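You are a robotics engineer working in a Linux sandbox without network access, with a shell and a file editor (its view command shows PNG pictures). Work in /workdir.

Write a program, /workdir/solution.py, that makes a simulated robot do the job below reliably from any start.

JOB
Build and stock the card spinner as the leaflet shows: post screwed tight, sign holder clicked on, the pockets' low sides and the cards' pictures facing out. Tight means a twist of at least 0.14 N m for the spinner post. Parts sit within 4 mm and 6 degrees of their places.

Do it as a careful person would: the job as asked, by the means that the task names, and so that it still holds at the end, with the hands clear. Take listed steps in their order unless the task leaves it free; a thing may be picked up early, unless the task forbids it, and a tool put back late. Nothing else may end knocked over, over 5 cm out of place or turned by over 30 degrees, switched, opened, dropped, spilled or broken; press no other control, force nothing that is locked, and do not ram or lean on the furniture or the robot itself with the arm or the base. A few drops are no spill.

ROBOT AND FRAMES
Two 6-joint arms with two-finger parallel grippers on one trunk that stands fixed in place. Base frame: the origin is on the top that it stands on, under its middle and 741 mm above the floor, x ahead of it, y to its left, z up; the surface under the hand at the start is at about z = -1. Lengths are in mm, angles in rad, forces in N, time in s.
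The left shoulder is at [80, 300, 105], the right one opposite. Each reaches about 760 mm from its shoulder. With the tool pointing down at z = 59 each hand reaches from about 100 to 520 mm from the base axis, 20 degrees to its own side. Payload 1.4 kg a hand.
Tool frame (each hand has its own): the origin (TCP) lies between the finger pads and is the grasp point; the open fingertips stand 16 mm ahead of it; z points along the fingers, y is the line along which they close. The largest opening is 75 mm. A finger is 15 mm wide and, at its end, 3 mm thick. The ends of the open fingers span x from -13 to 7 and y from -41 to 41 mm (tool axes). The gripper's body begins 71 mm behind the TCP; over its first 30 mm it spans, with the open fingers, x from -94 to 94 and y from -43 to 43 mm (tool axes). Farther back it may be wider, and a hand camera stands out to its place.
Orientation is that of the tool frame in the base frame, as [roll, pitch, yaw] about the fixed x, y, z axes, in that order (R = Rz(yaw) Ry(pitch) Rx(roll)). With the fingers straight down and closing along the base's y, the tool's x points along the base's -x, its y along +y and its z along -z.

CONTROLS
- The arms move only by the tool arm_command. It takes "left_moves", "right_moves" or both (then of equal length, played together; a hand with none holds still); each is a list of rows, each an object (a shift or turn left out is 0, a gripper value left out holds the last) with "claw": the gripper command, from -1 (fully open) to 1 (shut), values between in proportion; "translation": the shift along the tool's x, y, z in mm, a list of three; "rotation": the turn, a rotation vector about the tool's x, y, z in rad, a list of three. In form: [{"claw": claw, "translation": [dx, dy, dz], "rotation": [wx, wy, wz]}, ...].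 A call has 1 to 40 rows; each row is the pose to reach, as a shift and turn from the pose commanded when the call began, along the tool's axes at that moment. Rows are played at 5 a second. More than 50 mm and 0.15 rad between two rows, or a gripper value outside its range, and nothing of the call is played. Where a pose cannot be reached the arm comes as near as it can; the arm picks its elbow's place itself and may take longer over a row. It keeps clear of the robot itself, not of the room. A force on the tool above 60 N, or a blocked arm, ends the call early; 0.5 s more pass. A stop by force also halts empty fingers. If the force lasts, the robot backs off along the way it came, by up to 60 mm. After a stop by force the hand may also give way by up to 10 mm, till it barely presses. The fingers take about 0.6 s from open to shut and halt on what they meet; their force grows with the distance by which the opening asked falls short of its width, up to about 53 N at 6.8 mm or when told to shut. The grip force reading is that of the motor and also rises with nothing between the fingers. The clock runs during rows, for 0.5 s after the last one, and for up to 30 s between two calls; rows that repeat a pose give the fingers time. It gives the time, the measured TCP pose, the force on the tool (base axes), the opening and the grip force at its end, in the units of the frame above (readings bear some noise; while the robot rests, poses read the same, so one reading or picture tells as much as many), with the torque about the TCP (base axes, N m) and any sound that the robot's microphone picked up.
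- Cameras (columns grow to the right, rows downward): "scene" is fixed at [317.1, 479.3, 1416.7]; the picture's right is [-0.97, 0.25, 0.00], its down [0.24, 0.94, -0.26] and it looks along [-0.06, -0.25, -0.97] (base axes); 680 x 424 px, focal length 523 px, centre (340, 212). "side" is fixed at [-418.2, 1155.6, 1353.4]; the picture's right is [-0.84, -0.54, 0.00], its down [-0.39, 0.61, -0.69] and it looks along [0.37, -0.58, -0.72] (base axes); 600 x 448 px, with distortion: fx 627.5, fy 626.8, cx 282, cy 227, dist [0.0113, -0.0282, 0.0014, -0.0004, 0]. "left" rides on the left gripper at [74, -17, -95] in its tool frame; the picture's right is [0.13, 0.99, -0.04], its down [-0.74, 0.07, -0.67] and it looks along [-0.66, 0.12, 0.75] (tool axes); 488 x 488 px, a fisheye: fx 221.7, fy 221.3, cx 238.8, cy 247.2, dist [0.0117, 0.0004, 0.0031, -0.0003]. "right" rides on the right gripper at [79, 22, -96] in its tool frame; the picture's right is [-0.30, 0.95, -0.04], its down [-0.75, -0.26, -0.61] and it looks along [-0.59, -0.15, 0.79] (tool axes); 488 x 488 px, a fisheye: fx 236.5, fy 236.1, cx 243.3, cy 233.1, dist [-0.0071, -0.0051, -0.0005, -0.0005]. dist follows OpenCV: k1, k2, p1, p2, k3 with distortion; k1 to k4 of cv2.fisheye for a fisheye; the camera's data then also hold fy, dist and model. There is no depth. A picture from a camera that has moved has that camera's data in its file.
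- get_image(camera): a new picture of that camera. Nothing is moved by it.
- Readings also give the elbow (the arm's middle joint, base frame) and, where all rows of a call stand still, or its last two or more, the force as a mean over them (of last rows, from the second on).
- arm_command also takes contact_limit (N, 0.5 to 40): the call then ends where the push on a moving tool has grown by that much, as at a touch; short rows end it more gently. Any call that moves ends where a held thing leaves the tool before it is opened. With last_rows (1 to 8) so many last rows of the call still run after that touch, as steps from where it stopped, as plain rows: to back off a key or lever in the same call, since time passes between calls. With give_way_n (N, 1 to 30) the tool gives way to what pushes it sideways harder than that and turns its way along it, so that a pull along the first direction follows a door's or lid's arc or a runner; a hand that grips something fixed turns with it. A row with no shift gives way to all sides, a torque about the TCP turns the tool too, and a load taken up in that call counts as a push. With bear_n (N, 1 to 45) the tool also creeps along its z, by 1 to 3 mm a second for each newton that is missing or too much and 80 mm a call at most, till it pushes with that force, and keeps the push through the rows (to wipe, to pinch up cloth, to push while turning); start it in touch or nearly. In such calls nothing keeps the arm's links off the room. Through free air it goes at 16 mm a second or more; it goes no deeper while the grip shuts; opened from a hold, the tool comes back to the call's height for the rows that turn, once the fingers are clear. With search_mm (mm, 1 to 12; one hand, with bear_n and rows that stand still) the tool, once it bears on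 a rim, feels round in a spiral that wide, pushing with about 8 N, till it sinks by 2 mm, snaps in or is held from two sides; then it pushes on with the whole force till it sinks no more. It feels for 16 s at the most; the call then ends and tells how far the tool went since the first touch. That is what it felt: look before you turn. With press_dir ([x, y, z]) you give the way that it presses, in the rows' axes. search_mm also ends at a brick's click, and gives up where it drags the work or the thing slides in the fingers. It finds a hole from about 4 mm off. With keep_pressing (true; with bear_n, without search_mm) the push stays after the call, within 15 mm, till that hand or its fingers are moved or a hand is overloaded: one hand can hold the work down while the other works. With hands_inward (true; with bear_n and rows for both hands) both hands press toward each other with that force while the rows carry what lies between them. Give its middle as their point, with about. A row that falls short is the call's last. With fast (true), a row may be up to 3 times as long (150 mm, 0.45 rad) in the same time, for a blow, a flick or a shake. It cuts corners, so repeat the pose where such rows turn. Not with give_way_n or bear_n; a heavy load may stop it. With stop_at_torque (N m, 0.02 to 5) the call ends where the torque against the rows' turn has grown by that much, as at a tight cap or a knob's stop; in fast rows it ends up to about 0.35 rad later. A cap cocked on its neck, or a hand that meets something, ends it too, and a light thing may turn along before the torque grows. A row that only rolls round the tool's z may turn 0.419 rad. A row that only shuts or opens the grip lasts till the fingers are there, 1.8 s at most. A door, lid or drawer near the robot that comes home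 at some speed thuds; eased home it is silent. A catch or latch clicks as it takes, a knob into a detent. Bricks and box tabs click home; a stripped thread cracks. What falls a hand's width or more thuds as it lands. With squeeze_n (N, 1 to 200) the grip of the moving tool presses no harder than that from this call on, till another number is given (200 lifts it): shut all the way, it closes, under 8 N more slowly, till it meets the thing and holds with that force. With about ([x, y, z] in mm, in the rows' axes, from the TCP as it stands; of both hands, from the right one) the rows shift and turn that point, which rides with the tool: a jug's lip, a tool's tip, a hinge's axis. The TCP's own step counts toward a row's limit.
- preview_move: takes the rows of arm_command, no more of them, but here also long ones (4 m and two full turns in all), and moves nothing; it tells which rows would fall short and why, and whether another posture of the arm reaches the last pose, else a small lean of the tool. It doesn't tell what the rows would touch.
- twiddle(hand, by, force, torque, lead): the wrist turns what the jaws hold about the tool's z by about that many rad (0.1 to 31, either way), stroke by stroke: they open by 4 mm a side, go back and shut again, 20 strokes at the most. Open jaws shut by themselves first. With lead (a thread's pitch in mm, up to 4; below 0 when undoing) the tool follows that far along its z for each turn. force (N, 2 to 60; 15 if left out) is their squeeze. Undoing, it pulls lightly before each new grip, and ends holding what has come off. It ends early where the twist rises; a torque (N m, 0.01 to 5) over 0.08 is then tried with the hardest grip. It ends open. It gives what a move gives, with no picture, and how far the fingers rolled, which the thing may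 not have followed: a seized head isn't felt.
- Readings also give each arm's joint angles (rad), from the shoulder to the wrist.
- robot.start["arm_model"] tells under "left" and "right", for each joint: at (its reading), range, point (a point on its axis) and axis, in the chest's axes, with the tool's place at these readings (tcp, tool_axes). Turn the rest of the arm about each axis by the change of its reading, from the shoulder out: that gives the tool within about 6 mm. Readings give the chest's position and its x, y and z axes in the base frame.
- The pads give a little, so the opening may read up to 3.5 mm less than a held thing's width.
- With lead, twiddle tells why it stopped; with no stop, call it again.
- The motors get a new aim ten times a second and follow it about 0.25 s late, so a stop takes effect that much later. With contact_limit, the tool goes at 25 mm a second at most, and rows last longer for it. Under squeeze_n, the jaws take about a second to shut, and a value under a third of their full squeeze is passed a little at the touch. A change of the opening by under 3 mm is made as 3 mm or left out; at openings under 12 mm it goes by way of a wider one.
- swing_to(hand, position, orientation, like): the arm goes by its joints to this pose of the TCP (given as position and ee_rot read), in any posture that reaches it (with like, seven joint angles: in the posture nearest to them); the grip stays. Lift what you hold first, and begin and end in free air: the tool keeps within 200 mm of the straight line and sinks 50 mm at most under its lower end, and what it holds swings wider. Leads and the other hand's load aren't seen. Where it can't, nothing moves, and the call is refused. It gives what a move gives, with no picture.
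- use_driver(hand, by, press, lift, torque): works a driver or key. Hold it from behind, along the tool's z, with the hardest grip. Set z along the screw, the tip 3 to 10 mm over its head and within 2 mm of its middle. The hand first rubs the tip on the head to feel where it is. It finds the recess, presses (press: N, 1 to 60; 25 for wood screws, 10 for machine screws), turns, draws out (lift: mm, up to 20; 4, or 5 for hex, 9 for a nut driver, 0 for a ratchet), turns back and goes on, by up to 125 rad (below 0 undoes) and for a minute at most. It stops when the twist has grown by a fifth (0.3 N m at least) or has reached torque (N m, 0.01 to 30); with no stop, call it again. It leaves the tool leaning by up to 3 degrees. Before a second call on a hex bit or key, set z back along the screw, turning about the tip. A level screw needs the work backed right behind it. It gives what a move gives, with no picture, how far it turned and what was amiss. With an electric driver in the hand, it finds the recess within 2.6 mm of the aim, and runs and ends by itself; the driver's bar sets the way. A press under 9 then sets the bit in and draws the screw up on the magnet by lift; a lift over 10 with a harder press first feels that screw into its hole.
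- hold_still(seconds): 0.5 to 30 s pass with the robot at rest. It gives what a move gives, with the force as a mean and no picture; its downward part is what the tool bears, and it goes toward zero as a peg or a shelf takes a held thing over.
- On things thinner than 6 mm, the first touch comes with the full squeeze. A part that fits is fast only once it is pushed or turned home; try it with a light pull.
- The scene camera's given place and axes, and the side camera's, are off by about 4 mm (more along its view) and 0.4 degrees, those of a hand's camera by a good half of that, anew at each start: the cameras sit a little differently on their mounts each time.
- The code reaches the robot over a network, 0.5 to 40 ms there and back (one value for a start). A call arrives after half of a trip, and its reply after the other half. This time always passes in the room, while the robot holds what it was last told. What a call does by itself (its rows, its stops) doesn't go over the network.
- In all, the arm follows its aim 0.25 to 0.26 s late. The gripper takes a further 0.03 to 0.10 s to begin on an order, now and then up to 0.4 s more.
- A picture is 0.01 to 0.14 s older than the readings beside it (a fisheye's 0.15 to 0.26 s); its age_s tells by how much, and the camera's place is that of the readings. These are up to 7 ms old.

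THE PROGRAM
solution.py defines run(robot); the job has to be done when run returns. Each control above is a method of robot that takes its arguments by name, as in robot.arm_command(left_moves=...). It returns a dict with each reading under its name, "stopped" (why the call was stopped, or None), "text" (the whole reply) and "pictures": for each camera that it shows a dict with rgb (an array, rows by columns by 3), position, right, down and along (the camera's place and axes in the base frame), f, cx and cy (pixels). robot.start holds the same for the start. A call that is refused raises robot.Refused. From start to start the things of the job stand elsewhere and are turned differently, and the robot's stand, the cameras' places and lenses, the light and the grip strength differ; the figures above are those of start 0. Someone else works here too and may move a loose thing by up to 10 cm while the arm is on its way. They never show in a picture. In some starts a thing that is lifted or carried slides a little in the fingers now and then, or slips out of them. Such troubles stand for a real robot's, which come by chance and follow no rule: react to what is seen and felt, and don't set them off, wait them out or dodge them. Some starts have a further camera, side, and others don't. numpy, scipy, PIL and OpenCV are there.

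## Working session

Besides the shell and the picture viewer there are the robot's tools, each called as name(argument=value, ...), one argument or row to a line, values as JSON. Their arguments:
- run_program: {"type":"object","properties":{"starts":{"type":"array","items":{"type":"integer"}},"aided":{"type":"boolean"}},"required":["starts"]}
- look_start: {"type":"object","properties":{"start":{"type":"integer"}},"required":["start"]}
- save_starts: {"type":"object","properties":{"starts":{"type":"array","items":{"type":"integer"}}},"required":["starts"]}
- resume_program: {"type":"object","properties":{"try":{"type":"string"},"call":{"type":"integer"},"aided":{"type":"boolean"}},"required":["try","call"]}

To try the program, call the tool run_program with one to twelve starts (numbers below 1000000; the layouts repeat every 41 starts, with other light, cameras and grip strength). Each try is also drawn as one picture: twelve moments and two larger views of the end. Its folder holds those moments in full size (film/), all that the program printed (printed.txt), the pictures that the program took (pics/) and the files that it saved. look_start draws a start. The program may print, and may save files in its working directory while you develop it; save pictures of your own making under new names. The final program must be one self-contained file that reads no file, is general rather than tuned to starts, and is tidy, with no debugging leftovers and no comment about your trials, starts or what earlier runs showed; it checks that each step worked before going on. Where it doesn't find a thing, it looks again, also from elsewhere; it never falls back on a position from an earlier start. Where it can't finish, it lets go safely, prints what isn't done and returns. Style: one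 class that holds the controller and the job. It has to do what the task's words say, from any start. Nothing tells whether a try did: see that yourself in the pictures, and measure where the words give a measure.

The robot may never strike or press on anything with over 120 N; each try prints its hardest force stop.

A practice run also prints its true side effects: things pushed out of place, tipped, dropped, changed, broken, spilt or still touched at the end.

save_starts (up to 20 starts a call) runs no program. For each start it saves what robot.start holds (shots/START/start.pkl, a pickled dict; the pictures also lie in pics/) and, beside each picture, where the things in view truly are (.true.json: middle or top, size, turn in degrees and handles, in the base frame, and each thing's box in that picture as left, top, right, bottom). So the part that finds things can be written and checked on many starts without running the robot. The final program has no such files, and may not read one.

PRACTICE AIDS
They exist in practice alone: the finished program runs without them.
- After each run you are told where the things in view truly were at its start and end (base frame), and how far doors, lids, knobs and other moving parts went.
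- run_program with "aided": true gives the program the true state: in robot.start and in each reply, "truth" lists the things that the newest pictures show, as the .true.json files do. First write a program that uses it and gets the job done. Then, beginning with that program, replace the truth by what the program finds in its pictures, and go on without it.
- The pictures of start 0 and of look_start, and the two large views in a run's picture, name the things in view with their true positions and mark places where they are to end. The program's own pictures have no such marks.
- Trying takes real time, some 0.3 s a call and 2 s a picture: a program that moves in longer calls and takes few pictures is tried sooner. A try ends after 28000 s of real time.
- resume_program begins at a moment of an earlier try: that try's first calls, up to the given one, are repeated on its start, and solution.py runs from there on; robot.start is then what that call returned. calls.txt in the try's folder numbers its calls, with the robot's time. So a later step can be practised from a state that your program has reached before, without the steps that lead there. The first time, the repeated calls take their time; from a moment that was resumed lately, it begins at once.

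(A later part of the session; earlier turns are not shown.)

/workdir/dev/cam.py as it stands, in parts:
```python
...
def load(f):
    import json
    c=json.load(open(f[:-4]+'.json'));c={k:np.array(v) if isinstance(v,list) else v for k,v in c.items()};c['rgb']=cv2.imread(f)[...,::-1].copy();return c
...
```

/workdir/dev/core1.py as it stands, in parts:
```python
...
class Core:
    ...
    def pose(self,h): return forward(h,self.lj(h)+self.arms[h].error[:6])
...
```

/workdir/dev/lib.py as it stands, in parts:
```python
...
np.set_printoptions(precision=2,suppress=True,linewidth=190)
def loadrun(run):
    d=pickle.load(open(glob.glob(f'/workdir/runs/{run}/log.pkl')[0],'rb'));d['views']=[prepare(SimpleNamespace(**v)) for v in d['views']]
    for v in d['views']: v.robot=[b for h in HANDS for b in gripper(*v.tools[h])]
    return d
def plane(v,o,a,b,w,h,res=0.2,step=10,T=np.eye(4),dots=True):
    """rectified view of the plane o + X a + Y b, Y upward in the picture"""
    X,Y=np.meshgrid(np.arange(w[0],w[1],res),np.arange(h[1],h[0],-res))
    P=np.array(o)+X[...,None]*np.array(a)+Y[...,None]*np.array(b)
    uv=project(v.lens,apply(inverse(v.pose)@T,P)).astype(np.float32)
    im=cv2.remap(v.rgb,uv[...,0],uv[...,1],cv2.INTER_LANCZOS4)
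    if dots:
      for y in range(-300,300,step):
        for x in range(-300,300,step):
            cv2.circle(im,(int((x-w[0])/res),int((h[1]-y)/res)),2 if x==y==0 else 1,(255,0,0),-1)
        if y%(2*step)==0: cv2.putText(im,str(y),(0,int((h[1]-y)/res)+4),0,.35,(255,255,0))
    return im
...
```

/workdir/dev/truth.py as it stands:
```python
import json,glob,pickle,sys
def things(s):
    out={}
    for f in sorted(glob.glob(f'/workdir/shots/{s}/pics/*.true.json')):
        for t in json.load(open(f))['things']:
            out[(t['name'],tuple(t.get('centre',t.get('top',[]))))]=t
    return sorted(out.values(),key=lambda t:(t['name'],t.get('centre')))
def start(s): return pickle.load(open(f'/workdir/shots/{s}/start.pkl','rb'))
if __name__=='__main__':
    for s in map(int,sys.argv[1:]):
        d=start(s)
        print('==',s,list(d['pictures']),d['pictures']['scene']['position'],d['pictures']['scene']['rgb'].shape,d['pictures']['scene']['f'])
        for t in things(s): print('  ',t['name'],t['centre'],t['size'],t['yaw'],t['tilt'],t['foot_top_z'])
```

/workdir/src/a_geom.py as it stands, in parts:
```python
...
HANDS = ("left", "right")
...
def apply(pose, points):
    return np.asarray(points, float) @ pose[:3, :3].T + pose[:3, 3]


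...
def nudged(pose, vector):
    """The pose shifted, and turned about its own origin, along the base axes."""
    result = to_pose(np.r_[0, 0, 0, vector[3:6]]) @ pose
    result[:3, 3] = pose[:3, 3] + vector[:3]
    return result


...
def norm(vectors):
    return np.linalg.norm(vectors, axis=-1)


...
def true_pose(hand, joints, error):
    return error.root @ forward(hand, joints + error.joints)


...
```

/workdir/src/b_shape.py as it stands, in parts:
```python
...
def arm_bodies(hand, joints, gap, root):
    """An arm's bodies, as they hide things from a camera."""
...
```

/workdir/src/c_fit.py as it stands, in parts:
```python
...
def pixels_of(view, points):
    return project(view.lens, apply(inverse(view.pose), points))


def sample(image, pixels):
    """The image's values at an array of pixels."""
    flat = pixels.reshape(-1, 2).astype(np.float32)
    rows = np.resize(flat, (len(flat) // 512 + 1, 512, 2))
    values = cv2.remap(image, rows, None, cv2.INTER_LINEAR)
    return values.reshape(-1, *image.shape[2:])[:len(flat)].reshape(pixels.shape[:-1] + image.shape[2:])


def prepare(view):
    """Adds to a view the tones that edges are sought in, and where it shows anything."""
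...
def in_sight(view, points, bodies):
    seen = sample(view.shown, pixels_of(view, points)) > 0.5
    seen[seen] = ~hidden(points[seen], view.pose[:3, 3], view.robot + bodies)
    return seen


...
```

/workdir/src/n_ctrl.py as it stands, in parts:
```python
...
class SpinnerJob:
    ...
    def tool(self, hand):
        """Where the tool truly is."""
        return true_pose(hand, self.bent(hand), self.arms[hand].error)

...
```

run_program(
  starts=[0,1,6,10,15,17,34,36],
  aided=true,
)

```text
start 0: the program ran to its end; ended at 79 s after 56 calls; force stops 0; side effects: none; picture: runs/009_start0/film.png
truly, at the start (base frame, mm): thrust bearing middle [223.0, 329.0, 13.0], turned -27.0 degrees; spinner turntable middle [300.0, 475.0, 27.0], turned 118.0 degrees; oval sign middle [396.0, 327.0, 40.0], turned 86.0 degrees; card pocket middle [241.0, -55.0, 42.0], turned 90.0 degrees; sleeved greeting middle [245.0, -168.0, 75.0], turned -90.0 degrees; card pocket middle [287.0, -55.0, 42.0], turned 90.0 degrees; sleeved greeting middle [291.0, -168.0, 75.0], turned -90.0 degrees; card pocket middle [334.0, -55.0, 42.0], turned 90.0 degrees; sleeved greeting middle [338.0, -168.0, 75.0], turned -90.0 degrees; card pocket middle [380.0, -55.0, 42.0], turned 89.0 degrees; sleeved greeting middle [384.0, -168.0, 75.0], turned -90.0 degrees; card pocket middle [427.0, -55.0, 42.0], turned 90.0 degrees; sleeved greeting middle [431.0, -168.0, 75.0], turned -90.0 degrees; spinner post middle [331.0, 315.0, 66.0], turned 41.0 degrees; sign holder middle [279.0, 331.0, 22.0], turned 70.0 degrees; spinner foot middle [379.0, 178.0, 42.0], turned -99.0 degrees
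truly, at the end (base frame, mm): thrust bearing middle [223.0, 329.0, 13.0], turned -27.0 degrees; spinner turntable middle [300.0, 475.0, 27.0], turned 118.0 degrees; oval sign middle [396.0, 327.0, 40.0], turned 86.0 degrees; card pocket middle [241.0, -55.0, 42.0], turned 90.0 degrees; sleeved greeting middle [245.0, -168.0, 75.0], turned -90.0 degrees; card pocket middle [287.0, -55.0, 42.0], turned 90.0 degrees; sleeved greeting middle [291.0, -168.0, 75.0], turned -90.0 degrees; card pocket middle [334.0, -55.0, 42.0], turned 90.0 degrees; sleeved greeting middle [338.0, -168.0, 75.0], turned -90.0 degrees; card pocket middle [380.0, -55.0, 42.0], turned 89.0 degrees; sleeved greeting middle [384.0, -168.0, 75.0], turned -90.0 degrees; card pocket middle [427.0, -55.0, 42.0], turned 90.0 degrees; sleeved greeting middle [431.0, -168.0, 75.0], turned -90.0 degrees; spinner post middle [331.0, 315.0, 66.0], turned 41.0 degrees; sign holder middle [279.0, 331.0, 22.0], turned 70.0 degrees; spinner foot middle [379.0, 178.0, 42.0], turned -99.0 degrees
~~~~~~~~~~~~~~~~~~~~~^^^^^^^^^^^^^^^^^^^^^^^^^^^^^^^^^^^^^^
  File "solution.py", line 690, in f
    r = getattr(self.r, name)(**k); DEV.calls += 1
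           ~~~~~~~~~~~~^^
Refused: row 1 steps farther than a row can; nothing moved

start 1: the program ran to its end; ended at 88 s after 60 calls; force stops 0; side effects: none; picture: runs/009_start1/film.png
truly, at the start (base frame, mm): thrust bearing middle [271.0, 341.0, 10.0], turned 120.0 degrees; spinner turntable middle [371.0, 469.0, 24.0], turned -168.0 degrees; oval sign middle [445.0, 297.0, 37.0], turned -109.0 degrees; card pocket middle [237.0, -53.0, 39.0], turned 83.0 degrees; sleeved greeting middle [227.0, -164.0, 72.0], turned -97.0 degrees; card pocket middle [283.0, -58.0, 39.0], turned 83.0 degrees; sleeved greeting middle [272.0, -169.0, 72.0], turned -97.0 degrees; card pocket middle [328.0, -64.0, 39.0], turned 83.0 degrees; sleeved greeting middle [318.0, -175.0, 72.0], turned -97.0 degrees; card pocket middle [373.0, -70.0, 39.0], turned 83.0 degrees; sleeved greeting middle [363.0, -181.0, 72.0], turned -97.0 degrees; card pocket middle [419.0, -76.0, 39.0], turned 83.0 degrees; sleeved greeting middle [408.0, -186.0, 72.0], turned -97.0 degrees; spinner post middle [392.0, 304.0, 63.0], turned 133.0 degrees; sign holder middle [511.0, 289.0, 10.0], turned 81.0 degrees; turntable board middle [366.0, 433.0, 8.0], turned -98.0 degrees
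truly, at the end (base frame, mm): thrust bearing middle [271.0, 341.0, 10.0], turned 120.0 degrees; spinner turntable middle [371.0, 469.0, 24.0], turned -168.0 degrees; oval sign middle [445.0, 297.0, 37.0], turned -109.0 degrees; card pocket middle [237.0, -53.0, 39.0], turned 83.0 degrees; sleeved greeting middle [227.0, -164.0, 72.0], turned -97.0 degrees; card pocket middle [283.0, -58.0, 39.0], turned 83.0 degrees; sleeved greeting middle [272.0, -169.0, 72.0], turned -97.0 degrees; card pocket middle [328.0, -64.0, 39.0], turned 83.0 degrees; sleeved greeting middle [318.0, -175.0, 72.0], turned -97.0 degrees; card pocket middle [373.0, -70.0, 39.0], turned 83.0 degrees; sleeved greeting middle [363.0, -181.0, 72.0], turned -97.0 degrees; card pocket middle [419.0, -76.0, 39.0], turned 83.0 degrees; sleeved greeting middle [408.0, -186.0, 72.0], turned -97.0 degrees; spinner post middle [392.0, 304.0, 63.0], turned 133.0 degrees; sign holder middle [511.0, 289.0, 10.0], turned 81.0 degrees; spinner foot middle [420.0, 136.0, 39.0], turned -87.0 degrees

start 6: the program ran to its end; ended at 88 s after 60 calls; force stops 0; side effects: none; picture: runs/009_start6/film.png
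truly, at the start (base frame, mm): thrust bearing middle [141.0, 463.0, 4.0], turned 58.0 degrees; spinner turntable middle [175.0, 611.0, 17.0], turned -141.0 degrees; oval sign middle [303.0, 526.0, 29.0], turned -15.0 degrees; card pocket middle [201.0, 122.0, 31.0], turned 99.0 degrees; sleeved greeting middle [215.0, 18.0, 62.0], turned -81.0 degrees; card pocket middle [244.0, 129.0, 31.0], turned 99.0 degrees; sleeved greeting middle [258.0, 25.0, 62.0], turned -81.0 degrees; card pocket middle [286.0, 136.0, 31.0], turned 99.0 degrees; sleeved greeting middle [300.0, 32.0, 62.0], turned -81.0 degrees; card pocket middle [328.0, 143.0, 31.0], turned 99.0 degrees; sleeved greeting middle [342.0, 39.0, 62.0], turned -81.0 degrees; card pocket middle [371.0, 150.0, 31.0], turned 99.0 degrees; sleeved greeting middle [385.0, 46.0, 62.0], turned -81.0 degrees; spinner post middle [221.0, 495.0, 54.0], turned -84.0 degrees; sign holder middle [200.0, 464.0, 13.0], turned 8.0 degrees; tea towel middle [320.0, -265.0, 12.0], its own corners [[345.0, -391.0, -8.0], [370.0, -244.0, -7.0], [276.0, -180.0, -8.0], [239.0, -351.0, -8.0]], 22% lying open
truly, at the end (base frame, mm): thrust bearing middle [141.0, 463.0, 4.0], turned 58.0 degrees; spinner turntable middle [175.0, 611.0, 17.0], turned -141.0 degrees; oval sign middle [303.0, 526.0, 29.0], turned -15.0 degrees; card pocket middle [201.0, 122.0, 31.0], turned 99.0 degrees; sleeved greeting middle [215.0, 18.0, 62.0], turned -81.0 degrees; card pocket middle [244.0, 129.0, 31.0], turned 99.0 degrees; sleeved greeting middle [258.0, 25.0, 62.0], turned -81.0 degrees; card pocket middle [286.0, 136.0, 31.0], turned 99.0 degrees; sleeved greeting middle [300.0, 32.0, 62.0], turned -81.0 degrees; card pocket middle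 [328.0, 143.0, 31.0], turned 99.0 degrees; sleeved greeting middle [342.0, 39.0, 62.0], turned -81.0 degrees; card pocket middle [371.0, 150.0, 31.0], turned 99.0 degrees; sleeved greeting middle [385.0, 46.0, 62.0], turned -81.0 degrees; spinner post middle [221.0, 495.0, 54.0], turned -84.0 degrees; sign holder middle [200.0, 464.0, 13.0], turned 8.0 degrees; pocket rack middle [294.0, 86.0, 5.0], turned -81.0 degrees

start 10: the program ran to its end; ended at 90 s after 60 calls; force stops 0; side effects: none; picture: runs/009_start10/film.png
truly, at the start (base frame, mm): thrust bearing middle [208.0, 77.0, 14.0], turned -67.0 degrees; spinner turntable middle [262.0, 226.0, 27.0], turned -74.0 degrees; oval sign middle [382.0, 106.0, 39.0], turned -75.0 degrees; card pocket middle [286.0, -292.0, 42.0], turned -81.0 degrees; sleeved greeting middle [297.0, -400.0, 73.0], turned -82.0 degrees; card pocket middle [330.0, -286.0, 42.0], turned 98.0 degrees; sleeved greeting middle [341.0, -394.0, 73.0], turned -82.0 degrees; card pocket middle [374.0, -280.0, 42.0], turned 98.0 degrees; sleeved greeting middle [385.0, -388.0, 73.0], turned -82.0 degrees; card pocket middle [418.0, -274.0, 42.0], turned 98.0 degrees; sleeved greeting middle [430.0, -382.0, 73.0], turned -82.0 degrees; card pocket middle [463.0, -268.0, 42.0], turned 98.0 degrees; sleeved greeting middle [474.0, -376.0, 73.0], turned -82.0 degrees; spinner post middle [314.0, 96.0, 65.0], turned 179.0 degrees; sign holder middle [275.0, 71.0, 23.0], turned -61.0 degrees; turntable board middle [268.0, 191.0, 11.0], turned -80.0 degrees
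truly, at the end (base frame, mm): thrust bearing middle [208.0, 77.0, 14.0], turned -67.0 degrees; spinner turntable middle [262.0, 226.0, 27.0], turned -74.0 degrees; oval sign middle [382.0, 106.0, 39.0], turned -75.0 degrees; card pocket middle [286.0, -292.0, 42.0], turned -81.0 degrees; sleeved greeting middle [297.0, -400.0, 73.0], turned -82.0 degrees; card pocket middle [330.0, -286.0, 42.0], turned 98.0 degrees; sleeved greeting middle [341.0, -394.0, 73.0], turned -82.0 degrees; card pocket middle [374.0, -280.0, 42.0], turned 98.0 degrees; sleeved greeting middle [385.0, -388.0, 73.0], turned -82.0 degrees; card pocket middle [418.0, -274.0, 42.0], turned 98.0 degrees; sleeved greeting middle [430.0, -382.0, 73.0], turned -82.0 degrees; card pocket middle [463.0, -268.0, 42.0], turned 98.0 degrees; sleeved greeting middle [474.0, -376.0, 73.0], turned -82.0 degrees; spinner post middle [314.0, 96.0, 65.0], turned 179.0 degrees; sign holder middle [275.0, 71.0, 23.0], turned -61.0 degrees; turntable board middle [268.0, 191.0, 11.0], turned -80.0 degrees

start 15: the program ran to its end; ended at 89 s after 60 calls; force stops 0; side effects: none; picture: runs/009_start15/film.png
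truly, at the start (base frame, mm): thrust bearing middle [179.0, -160.0, 3.0], turned -127.0 degrees; spinner turntable middle [234.0, -23.0, 16.0], turned -108.0 degrees; oval sign middle [344.0, -132.0, 27.0], turned 91.0 degrees; card pocket middle [83.0, -510.0, 29.0], turned 77.0 degrees; sleeved greeting middle [57.0, -608.0, 59.0], turned -103.0 degrees; card pocket middle [124.0, -519.0, 29.0], turned 77.0 degrees; sleeved greeting middle [98.0, -617.0, 59.0], turned -103.0 degrees; card pocket middle [164.0, -529.0, 29.0], turned 77.0 degrees; sleeved greeting middle [139.0, -627.0, 59.0], turned -103.0 degrees; card pocket middle [205.0, -538.0, 29.0], turned 77.0 degrees; sleeved greeting middle [179.0, -636.0, 59.0], turned -103.0 degrees; card pocket middle [245.0, -548.0, 29.0], turned -102.0 degrees; sleeved greeting middle [220.0, -646.0, 59.0], turned -103.0 degrees; spinner post middle [278.0, -146.0, 51.0], turned -120.0 degrees; sign holder middle [245.0, -158.0, 12.0], turned 77.0 degrees; yellow t-shirt middle [318.0, 246.0, 19.0], its own corners (two of the hem, then the upper outer ends) [[348.0, 288.0, -8.0], [328.0, 226.0, -9.0], [319.0, 158.0, -9.0], [296.0, 318.0, -9.0]], the middle of its top edge [291.0, 196.0, 12.0], 20% lying open
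truly, at the end (base frame, mm): thrust bearing middle [179.0, -160.0, 3.0], turned -127.0 degrees; spinner turntable middle [234.0, -23.0, 16.0], turned -108.0 degrees; oval sign middle [344.0, -132.0, 27.0], turned 91.0 degrees; card pocket middle [83.0, -510.0, 29.0], turned 77.0 degrees; sleeved greeting middle [57.0, -608.0, 59.0], turned -103.0 degrees; card pocket middle [124.0, -519.0, 29.0], turned 77.0 degrees; sleeved greeting middle [98.0, -617.0, 59.0], turned -103.0 degrees; card pocket middle [164.0, -529.0, 29.0], turned 77.0 degrees; sleeved greeting middle [139.0, -627.0, 59.0], turned -103.0 degrees; card pocket middle [205.0, -538.0, 29.0], turned 77.0 degrees; sleeved greeting middle [179.0, -636.0, 59.0], turned -103.0 degrees; card pocket middle [245.0, -548.0, 29.0], turned -102.0 degrees; sleeved greeting middle [220.0, -646.0, 59.0], turned -103.0 degrees; spinner post middle [278.0, -146.0, 51.0], turned -120.0 degrees; sign holder middle [245.0, -158.0, 12.0], turned 77.0 degrees; yellow t-shirt middle [318.0, 246.0, 19.0], its own corners (two of the hem, then the upper outer ends) [[348.0, 288.0, -8.0], [328.0, 226.0, -9.0], [319.0, 158.0, -9.0], [296.0, 318.0, -9.0]], the middle of its top edge [291.0, 196.0, 12.0], 20% lying open

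start 17: the program ran to its end; ended at 87 s after 60 calls; force stops 0; side effects: none; picture: runs/009_start17/film.png
truly, at the start (base frame, mm): thrust bearing middle [183.0, -129.0, 5.0], turned -138.0 degrees; spinner turntable middle [301.0, -19.0, 19.0], turned 25.0 degrees; oval sign middle [349.0, -192.0, 32.0], turned -70.0 degrees; card pocket middle [100.0, -471.0, 34.0], turned 71.0 degrees; sleeved greeting middle [68.0, -577.0, 66.0], turned -109.0 degrees; card pocket middle [143.0, -486.0, 34.0], turned 71.0 degrees; sleeved greeting middle [111.0, -591.0, 66.0], turned -109.0 degrees; card pocket middle [187.0, -500.0, 34.0], turned 71.0 degrees; sleeved greeting middle [154.0, -606.0, 66.0], turned -109.0 degrees; card pocket middle [230.0, -515.0, 34.0], turned 71.0 degrees; sleeved greeting middle [197.0, -620.0, 66.0], turned -109.0 degrees; card pocket middle [273.0, -529.0, 34.0], turned 71.0 degrees; sleeved greeting middle [241.0, -635.0, 66.0], turned -109.0 degrees; spinner post middle [301.0, -166.0, 58.0], turned 60.0 degrees; sign holder middle [235.0, -145.0, 15.0], turned 50.0 degrees; yellow t-shirt middle [353.0, 296.0, 20.0], its own corners (two of the hem, then the upper outer ends) [[385.0, 338.0, -7.0], [364.0, 275.0, -8.0], [353.0, 208.0, -7.0], [333.0, 368.0, -7.0]], the middle of its top edge [326.0, 246.0, 14.0], 20% lying open
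truly, at the end (base frame, mm): thrust bearing middle [183.0, -129.0, 5.0], turned -138.0 degrees; spinner turntable middle [301.0, -19.0, 19.0], turned 25.0 degrees; oval sign middle [349.0, -192.0, 32.0], turned -70.0 degrees; card pocket middle [100.0, -471.0, 34.0], turned 71.0 degrees; sleeved greeting middle [68.0, -577.0, 66.0], turned -109.0 degrees; card pocket middle [143.0, -486.0, 34.0], turned 71.0 degrees; sleeved greeting middle [111.0, -591.0, 66.0], turned -109.0 degrees; card pocket middle [187.0, -500.0, 34.0], turned 71.0 degrees; sleeved greeting middle [154.0, -606.0, 66.0], turned -109.0 degrees; card pocket middle [230.0, -515.0, 34.0], turned 71.0 degrees; sleeved greeting middle [197.0, -620.0, 66.0], turned -109.0 degrees; card pocket middle [273.0, -529.0, 34.0], turned 71.0 degrees; sleeved greeting middle [241.0, -635.0, 66.0], turned -109.0 degrees; spinner post middle [301.0, -166.0, 58.0], turned 60.0 degrees; sign holder middle [235.0, -145.0, 15.0], turned 50.0 degrees; spinner foot middle [254.0, -330.0, 34.0], turned -77.0 degrees

start 34: the program ran to its end; ended at 87 s after 60 calls; force stops 0; side effects: none; picture: runs/009_start34/film.png
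truly, at the start (base frame, mm): thrust bearing middle [440.0, 268.0, 3.0], turned -89.0 degrees; spinner turntable middle [377.0, 390.0, 20.0], turned -103.0 degrees; oval sign middle [401.0, 176.0, 32.0], turned 97.0 degrees; card pocket middle [224.0, -185.0, 34.0], turned 89.0 degrees; sleeved greeting middle [219.0, -288.0, 64.0], turned -91.0 degrees; card pocket middle [267.0, -186.0, 34.0], turned 89.0 degrees; sleeved greeting middle [262.0, -289.0, 64.0], turned -91.0 degrees; card pocket middle [309.0, -187.0, 34.0], turned 89.0 degrees; sleeved greeting middle [303.0, -291.0, 64.0], turned -91.0 degrees; card pocket middle [352.0, -187.0, 34.0], turned 89.0 degrees; sleeved greeting middle [347.0, -291.0, 64.0], turned -91.0 degrees; card pocket middle [394.0, -188.0, 34.0], turned 87.0 degrees; sleeved greeting middle [389.0, -292.0, 64.0], turned -91.0 degrees; spinner post middle [370.0, 176.0, 56.0], turned 12.0 degrees; sign holder middle [334.0, 230.0, 16.0], turned -162.0 degrees; turntable board middle [322.0, 275.0, 5.0], turned -88.0 degrees
truly, at the end (base frame, mm): thrust bearing middle [440.0, 268.0, 3.0], turned -89.0 degrees; spinner turntable middle [377.0, 390.0, 20.0], turned -103.0 degrees; oval sign middle [401.0, 176.0, 32.0], turned 97.0 degrees; card pocket middle [224.0, -185.0, 34.0], turned 89.0 degrees; sleeved greeting middle [219.0, -288.0, 64.0], turned -91.0 degrees; card pocket middle [267.0, -186.0, 34.0], turned 89.0 degrees; sleeved greeting middle [262.0, -289.0, 64.0], turned -91.0 degrees; card pocket middle [309.0, -187.0, 34.0], turned 89.0 degrees; sleeved greeting middle [303.0, -291.0, 64.0], turned -91.0 degrees; card pocket middle [352.0, -187.0, 34.0], turned 89.0 degrees; sleeved greeting middle [347.0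, -291.0, 64.0], turned -91.0 degrees; card pocket middle [394.0, -188.0, 34.0], turned 87.0 degrees; sleeved greeting middle [389.0, -292.0, 64.0], turned -91.0 degrees; spinner post middle [370.0, 176.0, 56.0], turned 12.0 degrees; sign holder middle [334.0, 230.0, 16.0], turned -162.0 degrees; spinner foot middle [391.0, 26.0, 33.0], turned -87.0 degrees

start 36: the program ran to its end; ended at 87 s after 60 calls; force stops 0; side effects: none; picture: runs/009_start36/film.png
truly, at the start (base frame, mm): thrust bearing middle [78.0, 480.0, 5.0], turned -148.0 degrees; spinner turntable middle [104.0, 634.0, 19.0], turned -108.0 degrees; oval sign middle [225.0, 562.0, 31.0], turned 101.0 degrees; card pocket middle [161.0, 150.0, 33.0], turned 103.0 degrees; sleeved greeting middle [183.0, 45.0, 64.0], turned -77.0 degrees; card pocket middle [204.0, 161.0, 33.0], turned 103.0 degrees; sleeved greeting middle [226.0, 56.0, 64.0], turned -77.0 degrees; card pocket middle [247.0, 171.0, 33.0], turned 103.0 degrees; sleeved greeting middle [269.0, 66.0, 64.0], turned -77.0 degrees; card pocket middle [290.0, 181.0, 33.0], turned 103.0 degrees; sleeved greeting middle [312.0, 76.0, 64.0], turned -77.0 degrees; card pocket middle [333.0, 191.0, 33.0], turned 103.0 degrees; sleeved greeting middle [355.0, 87.0, 64.0], turned -77.0 degrees; spinner post middle [175.0, 534.0, 56.0], turned 71.0 degrees; sign holder middle [128.0, 499.0, 14.0], turned 157.0 degrees; card spinner leaflet middle [492.0, 322.0, 124.0], turned -80.0 degrees
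truly, at the end (base frame, mm): thrust bearing middle [78.0, 480.0, 5.0], turned -148.0 degrees; spinner turntable middle [104.0, 634.0, 19.0], turned -108.0 degrees; oval sign middle [225.0, 562.0, 31.0], turned 101.0 degrees; card pocket middle [161.0, 150.0, 33.0], turned 103.0 degrees; sleeved greeting middle [183.0, 45.0, 64.0], turned -77.0 degrees; card pocket middle [204.0, 161.0, 33.0], turned 103.0 degrees; sleeved greeting middle [226.0, 56.0, 64.0], turned -77.0 degrees; card pocket middle [247.0, 171.0, 33.0], turned 103.0 degrees; sleeved greeting middle [269.0, 66.0, 64.0], turned -77.0 degrees; card pocket middle [290.0, 181.0, 33.0], turned 103.0 degrees; sleeved greeting middle [312.0, 76.0, 64.0], turned -77.0 degrees; card pocket middle [333.0, 191.0, 33.0], turned 103.0 degrees; sleeved greeting middle [355.0, 87.0, 64.0], turned -77.0 degrees; spinner post middle [175.0, 534.0, 56.0], turned 71.0 degrees; sign holder middle [128.0, 499.0, 14.0], turned 157.0 degrees; pocket rack middle [259.0, 120.0, 6.0], turned -77.0 degrees
```

```bash
cd /workdir && grep -v "^ILC" runs/009_start0/trace.txt | grep -B3 -A1 -E "reach|Trace" | cut -c1-330 | head -20; tail -3 runs/009_start0/calls.txt | cut -c1-200; for s in 1 6 10; do grep -h -E "^ILC" runs/009_start$s/trace.txt | cut -c1-130; done; grep -h "^left" runs/009*/trace.txt
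```

```text
  51 l experiment<run 6 [299.4 199.7 201. ] lag [0.1 0.3 0.8] F [ 1 -1  1] Tz 0.0 gap 75.0 0.1 t 72.0
  52 l experiment<run 6 [300.1 199.6 199.2] lag [ 0.3 -0.  -0.4] F [0 0 1] Tz 0.0 gap 75.0 0.1 t 73.8
  53 l experiment<run 2 [299.3 200.3 196.9] lag [-0.4  0.7  0.3] F [ 3 -1  3] Tz 0.01 gap 75.0 0.0 t 74.7
  54 l follow<experiment 15 [283.3 114.3 204.9] lag [ 2.3 14.  -3. ] F [0 0 0] Tz 0.05 gap 75.0 0.0 t 77.8 left hand out of reach, approached as far as the arm can: row 13 (row 13: joint 4 at its end (1 is at the shoulder); short by 5.0 mm and 0.07 rad)
  55 l aim_afresh<follow 0 [289.  111.3 205.4] lag [ 0.3  1.  -0. ] F [-1  0 -2] Tz -0.02 gap 75.0 0.0 t 78.5
Traceback (most recent call last):
  File "solution.py", line 699, in run
53 74.7 s arm_command
54 77.8 s arm_command
55 78.5 s swing_to
ILC 0 [-0.77  0.39  0.15] [-2.79  0.16  1.2  -4.24  5.05 -4.04] [-0. -4.  4. -4. -0. -0.] [ 0.  1. -1.  1.  0.  0.]
ILC 1 [ 0.24 -0.19  0.02] [ 0.05 -2.61  2.44 -1.53 -0.67  3.99] [-2.79 -3.84  5.2  -8.24  5.05 -4.04] [ 0.  1. -1.  1.  0.  0.]
ILC 2 [-0.06 -0.17 -0.95] [ 4.24  5.62 -9.39  8.53 -6.7   4.85] [-2.74 -6.46  7.64 -9.77  4.39 -0.04] [ 0.  1. -1.  1.  0.  0.]
ILC 3 [-0.12 -0.77  1.02] [ 2.69 -3.23  7.03 -5.16  0.74 -1.4 ] [ 0.23 -2.52  1.06 -3.8  -0.3   3.35] [ 0.  1. -1.  1.  0.  0.]
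ILC 4 [-0.52  0.11  0.21] [ 0.12  2.27 -1.01 -0.49  1.21 -2.91] [ 2.11 -4.78  5.98 -7.41  0.21  2.37] [ 0.  1. -1.  1.  0.  0.]
ILC down [ 0.1  0.4 -2.9]
ILC 0 [ 1.03  0.95 -0.18] [-4.   -7.5   7.86 -8.23 -1.14 -0.76] [-0. -4.  4. -4. -0. -0.] [ 0.  1. -1.  1.  0.  0.]
ILC 1 [-0.4   0.48 -0.24] [ 0.03  5.17 -6.21  4.47 -1.42  2.77] [ -4.   -11.5   11.86 -12.23  -1.14  -0.76] [ 0.  1. -1.  1.  0.  
ILC 2 [-0.08  0.27  0.35] [ 0.03  3.55 -2.19  1.57 -1.01 -2.87] [-3.97 -6.33  5.65 -7.76 -2.56  2.01] [ 0.  1. -1.  1.  0.  0.]
ILC 3 [-0.27 -0.9   0.08] [ 2.35 -1.64  1.69  0.21  1.26  2.33] [-3.95 -3.85  4.12 -6.66 -3.27 -0.  ] [ 0.  1. -1.  1.  0.  0.]
ILC 4 [-1.18 -0.31 -0.58] [ 1.84 -0.23 -2.27 -1.88  2.36 -1.85] [-2.31 -5.    5.3  -6.52 -2.39  1.63] [ 0.  1. -1.  1.  0.  0.]
ILC down [-1.09 -0.42 -3.87]
ILC 0 [ 0.22  0.63 -0.37] [-1.41 -8.29  6.75 -8.06 -1.17 -2.65] [-0. -4.  4. -4. -0. -0.] [ 0.  1. -1.  1.  0.  0.]
ILC 1 [-0.36  0.53 -0.16] [-0.54  8.36 -8.43  6.76 -1.52  1.27] [ -1.41 -12.29  10.75 -12.06  -1.17  -2.65] [ 0.  1. -1.  1.  0.  
ILC 2 [ 0.01 -0.21  0.26] [-0.54  2.09 -1.12  2.03  2.27 -1.24] [-1.95 -3.93  2.32 -5.3  -2.68 -1.38] [ 0.  1. -1.  1.  0.  0.]
ILC 3 [-0.07  0.22  0.01] [-0.54  0.34 -0.17 -0.42 -0.62  1.66] [-2.33 -2.47  1.53 -3.88 -1.09 -2.24] [ 0.  1. -1.  1.  0.  0.]
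ILC 4 [ 0.05 -0.75 -0.39] [ 2.52 -1.77 -0.05  0.64 -1.27  5.42] [-2.7  -2.23  1.41 -4.18 -1.53 -1.08] [ 0.  1. -1.  1.  0.  0.]
ILC down [-0.13 -0.72 -3.4 ]
ILC 0 [ 0.18  1.43 -0.31] [-2.3  -0.96  1.   -3.54 -4.28  4.71] [-0. -4.  4. -4. -0. -0.] [ 0.  1. -1.  1.  0.  0.]
ILC 1 [-0.28  0.01 -0.33] [-0.36  5.39 -7.47  5.64  1.79 -4.51] [-2.3  -4.96  5.   -7.54 -4.28  4.71] [ 0.  1. -1.  1.  0.  0.]
ILC 2 [ 0.41 -0.49  0.54] [ 0.06 -5.84  8.16 -6.06  1.24 -2.93] [-2.66  0.43 -2.46 -1.91 -2.49  0.2 ] [ 0.  1. -1.  1.  0.  0.]
ILC 3 [ 0.1  -0.39 -0.44] [ 0.06 -5.85  4.24 -4.34  1.68 -1.39] [-2.61 -3.66  3.25 -6.15 -1.62 -1.86] [ 0.  1. -1.  1.  0.  0.]
ILC 4 [-0.18 -0.3  -0.41] [ 0.06  1.77 -4.05  3.71  2.06 -0.14] [-2.57 -7.75  6.21 -9.19 -0.45 -2.83] [ 0.  1. -1.  1.  0.  0.]
ILC down [-0.54 -0.03 -4.32]
ILC 0 [-0.23  1.35  0.09] [-1.43  4.27 -3.22  0.76 -4.33 -1.34] [-0. -4.  4. -4.  4. -0.] [ 0.  1. -1.  1. -1.  0.]
ILC 1 [-0.11 -0.46  0.06] [-1.43 -5.56  5.64 -5.63  5.4  -1.63] [-1.43  0.27  0.78 -3.24 -0.33 -1.34] [ 0.  1. -1.  1. -1.  0.]
ILC 2 [0.69 0.21 0.02] [ 0.02 -3.94  3.46 -1.66 -3.16  1.01] [-2.87 -5.3   6.42 -8.88  5.07 -2.96] [ 0.  1. -1.  1. -1.  0.]
ILC 3 [-0.22  0.55 -0.13] [ 0.02  4.43 -4.5   3.   -2.94  1.65] [ -2.86  -8.05   8.84 -10.04   2.85  -2.26] [ 0.  1. -1.  1. -1.  
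ILC 4 [ 0.41 -0.48  0.18] [ 1.35 -1.25  1.43  0.87 -0.99  2.09] [-2.84 -4.95  5.68 -7.93  0.8  -1.1 ] [ 0.  1. -1.  1. -1.  0.]
ILC down [-0.18 -0.29 -3.1 ]
ILC 0 [ 0.16  1.03 -0.13] [-1.81 -3.53  4.19 -6.43 -2.82  1.77] [-0. -4.  4. -4. -0. -0.] [ 0.  1. -1.  1.  0.  0.]
ILC 1 [ 0.24 -0.14  0.18] [-1.81  3.7  -4.1   5.12  3.15 -0.98] [ -1.81  -7.53   8.19 -10.43  -2.82   1.77] [ 0.  1. -1.  1.  0.  
ILC 2 [-0.44  0.31 -0.4 ] [-1.81  0.9  -3.01 -0.26  3.1  -0.73] [-3.63 -3.83  4.09 -5.31  0.33  0.78] [ 0.  1. -1.  1.  0.  0.]
ILC 3 [ 0.17  0.04 -0.35] [-1.38 -5.81  4.61 -5.66  1.73 -1.12] [-4.9  -3.2   1.98 -5.49  2.5   0.27] [ 0.  1. -1.  1.  0.  0.]
ILC 4 [ 0.4   0.07 -0.18] [ 1.39  2.6  -2.82  4.49 -4.09 -0.1 ] [-5.87 -7.27  5.21 -9.45  3.71 -0.52] [ 0.  1. -1.  1.  0.  0.]
ILC down [ 0.31 -0.22 -2.56]
left [-0.25 -0.14 -0.82 -3.08 -0.03 -1.39] [-14.21  -0.17  -2.53] [ 0.37 -1.51 -3.  ] 6293
left [ 0.48 -0.14 -0.59  1.55 -1.91 -1.38] [ 5.22  0.45 -4.9 ] [-3.71  0.09  2.82] 5324
left [-0.19  0.19 -0.78  3.62  1.54 -2.53] [11.53  0.12 -5.17] [ 0.46 -2.13  1.44] 5911
left [ 0.16  0.39 -0.24 -3.04 -0.14 -0.12] [-13.55  -0.12   3.34] [-0.3  -3.35 -2.78] 3382
left [ 0.65 -0.28 -1.22  0.78 -1.91  0.79] [-0.68  0.87 -6.56] [-3.4   3.1  -0.09] 5658
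left [-0.01  0.44 -1.02  1.77  0.5   2.54] [ 3.53  0.05 -3.65] [-0.93 -0.21 -0.8 ] 5681
left [ 0.15  0.09 -0.46  0.32 -0.34  0.32] [-0.69  0.11 -0.96] [ 3.56 -0.77  1.55] 3212
left [-0.45 -0.21 -0.07  2.54  1.95  0.87] [ 8.64 -0.01 -3.83] [ 0.36 -0.44  1.17] 3821
```

```bash
cd /workdir/dev && python3 - <<'E'
s=open('lib.py').read()
a=s.index('def loadrun');b=s.index('def plane')
s=s[:a]+'''def loadrun(run,prep=True):
    run=glob.glob(f'/workdir/runs/{run}')[0]
    d=pickle.load(open(run+'/log.pkl','rb'));V=[]
    for v in d['views']:
        v=SimpleNamespace(**v);v.rgb=cv2.imread(f'{run}/pics/{v.call:03d}_{v.hand}.png')[...,::-1].copy()
        if prep: prepare(v)
        e=d['err'][v.hand];v.tool=true_pose(v.hand,v.joints,e);v.pose0=v.pose;v.pose=v.tool@nudged(v.mount,e.mount)
        v.robot=[b for h,(q,g) in v.stance.items() for b in arm_bodies(h,q+d['err'][h].joints,g,d['err'][h].root)];V.append(v)
    d['views']=V;d['by']={v.call:v for v in V}
    return d
'''+s[b:]
open('lib.py','w').write(s)
E
cat > t11.py <<'E'
from lib import *
import truth
rows={}
for s in (0,1,6,10,15,17,34,36):
    V=loadrun(f'009_start{s}')['views'];T={(t['name'],tuple(t['centre'])):t for v in V for t in v.truth if 'centre' in t}.values()
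    z0=[t for t in T if t['name']=='card pocket'][0]['foot_top_z'][0]-6
    for h in HANDS:
        W=[v for v in V if v.hand==h]
        def col(P,vis=True):
            P=np.array(P,float).reshape(-1,3);C=[sample(v.rgb.astype(np.float32),pixels_of(v,P))[in_sight(v,P,[])] for v in W if norm(v.pose[:3,3]-P[0])<520]
            C=np.vstack(C+[np.zeros((0,3))]);return np.median(np.log(C+1),0) if len(C)>1 else np.full(3,np.nan)
        P=np.array([(x,y,z) for x in(-20,-10) for y in(-37.5,37.5) for z in(-25,-30,-35,-40)])
        fing=np.log(np.mean([sample(cv2.blur(v.rgb.astype(np.float32),(5,5)),pixels_of(v,apply(v.tool,P))) for v in W],(0,1))+1)
        out={'finger':fing+fing,'table':col([[130,y,z0] for y in range(-200,201,20)])}
        for t in T:
            c=np.array(t['centre']);n=t['name']
            if n=='spinner turntable': out['hub']=col([c+[x,y,10] for x,y in((10,0),(0,10),(-10,0),(0,-10))]);out['wood']=col([c+[x,y,-4] for x,y in((50,0),(0,50),(-50,0),(0,-50))])
            elif n=='spinner foot': out['foot']=col([c+[x,y,-32] for x,y in((40,0),(0,40),(-40,0),(0,-40))])
            elif n=='card pocket': out['pocket']=col([np.array(u['centre'])+[0,0,15] for u in T if u['name']==n])
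            elif n in('sign holder','spinner post','thrust bearing','yellow t-shirt'): out[n]=col(c+([10,0,3] if 'bear' in n else 0))
            elif n=='oval sign': out[n]=col([c+[0,0,z] for z in(0,3,18,20)])
        for k,c in out.items(): c=c-fing;rows.setdefault(k,[]).append([c.mean(),c[0]-c[1],c[2]-c[1]])
for k,r in rows.items():
    r=np.array(r);print(f'{k:16s}',(~np.isnan(r[:,0])).sum(),'mean',np.nanmean(r,0),'sd',np.nanstd(r,0),'min',np.nanmin(r,0),'max',np.nanmax(r,0))
E
python3 t11.py
```

```text
[ WARN:0@0.135] global loadsave.cpp:275 findDecoder imread_('/workdir/runs/009_start0/pics/008_left.png'): can't open/read file: check file path/integrity
Traceback (most recent call last):
  File "/workdir/dev/t11.py", line 5, in <module>
    V=loadrun(f'009_start{s}')['views'];T={(t['name'],tuple(t['centre'])):t for v in V for t in v.truth if 'centre' in t}.values()
      ~~~~~~~^^^^^^^^^^^^^^^^^
  File "/workdir/dev/lib.py", line 9, in loadrun
    v=SimpleNamespace(**v);v.rgb=cv2.imread(f'{run}/pics/{v.call:03d}_{v.hand}.png')[...,::-1].copy()
                                 ~~~~~~~~~~~~~~~~~~~~~~~~~~~~~~~~~~~~~~~~~~~~~~~~~~~^^^^^^^^^^
TypeError: 'NoneType' object is not subscriptable
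```

```bash
cd /workdir/; ls runs/009_start0/pics | grep png | tr '\n' ' '; head -12 runs/009_start0/calls.txt; du -sh runs/009_start0; df -h . | tail -1
```

```text
000_left.png 000_right.png 000_scene.png 000_side.png 010_left.png 012_left.png 015_left.png 017_left.png 020_left.png 022_left.png 024_left.png 027_left.png 029_left.png 031_left.png 034_right.png 036_right.png 039_right.png 041_right.png 044_right.png 046_right.png 048_right.png 051_right.png 053_right.png 055_right.png 1 2.5 s arm_command
2 5.2 s arm_command
3 6.5 s arm_command
4 7.2 s swing_to
5 8.5 s arm_command
6 9.2 s swing_to
7 13.2 s arm_command
8 13.2 s get_image
9 15.9 s arm_command
10 15.9 s get_image
11 18.7 s arm_command
12 18.7 s get_image
13M	runs/009_start0
/dev/vda        252G  2.8G   79G   4% /
```

```bash
cd /workdir/dev && python3 - <<'E'
s=open('lib.py').read()
s=s.replace("""    for v in d['views']:
        v=SimpleNamespace(**v);v.rgb=cv2.imread(f'{run}/pics/{v.call:03d}_{v.hand}.png')""","""    F=sorted((int(f.split('/')[-1].split('_')[0]),f) for f in glob.glob(run+'/pics/*.png') if 'left' in f or 'right' in f)[-len(d['views']):]
    for v,(_,f) in zip(d['views'],F):
        if calls and not calls[0]<=v['call']<=calls[1]: continue
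        v=SimpleNamespace(**v);v.rgb=cv2.imread(f)""").replace("def loadrun(run,prep=True)","def loadrun(run,calls=None,prep=True)")
open('lib.py','w').write(s)
E
python3 t11.py
```

```text
finger           16 mean [ 3.97  0.02 -0.09] sd [0.13 0.05 0.06] min [ 3.64 -0.1  -0.17] max [ 4.12  0.1  -0.01]
table            16 mean [ 0.78 -0.18 -0.02] sd [0.09 0.03 0.05] min [ 0.6  -0.24 -0.13] max [ 0.91 -0.12  0.06]
thrust bearing   11 mean [ 0.92 -0.01  0.05] sd [0.16 0.06 0.04] min [ 0.6  -0.18 -0.06] max [1.23 0.05 0.09]
hub              11 mean [1.   0.45 0.26] sd [0.18 0.08 0.07] min [0.67 0.32 0.14] max [1.19 0.58 0.33]
wood             11 mean [ 1.11  0.15 -0.11] sd [0.14 0.14 0.1 ] min [ 0.76  0.06 -0.23] max [1.3  0.58 0.17]
oval sign        13 mean [ 1.1   0.03 -0.01] sd [0.12 0.03 0.02] min [ 0.88 -0.03 -0.04] max [1.32 0.08 0.02]
pocket           14 mean [ 0.29 -0.77 -0.  ] sd [0.16 0.15 0.05] min [ 0.05 -1.05 -0.09] max [ 0.68 -0.5   0.08]
spinner post     12 mean [ 0.12  0.32 -1.27] sd [0.17 0.07 0.44] min [-0.18  0.19 -2.3 ] max [ 0.33  0.46 -0.67]
sign holder      12 mean [0.66 0.55 0.27] sd [0.37 0.15 0.1 ] min [-0.17  0.4   0.14] max [1.09 0.89 0.55]
foot             10 mean [ 1.3  -0.01  0.05] sd [0.11 0.02 0.02] min [ 1.12 -0.03  0.02] max [1.48 0.02 0.07]
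yellow t-shirt   3 mean [ 0.94  0.12 -0.53] sd [0.07 0.05 0.08] min [ 0.85  0.05 -0.65] max [ 1.02  0.16 -0.47]
```

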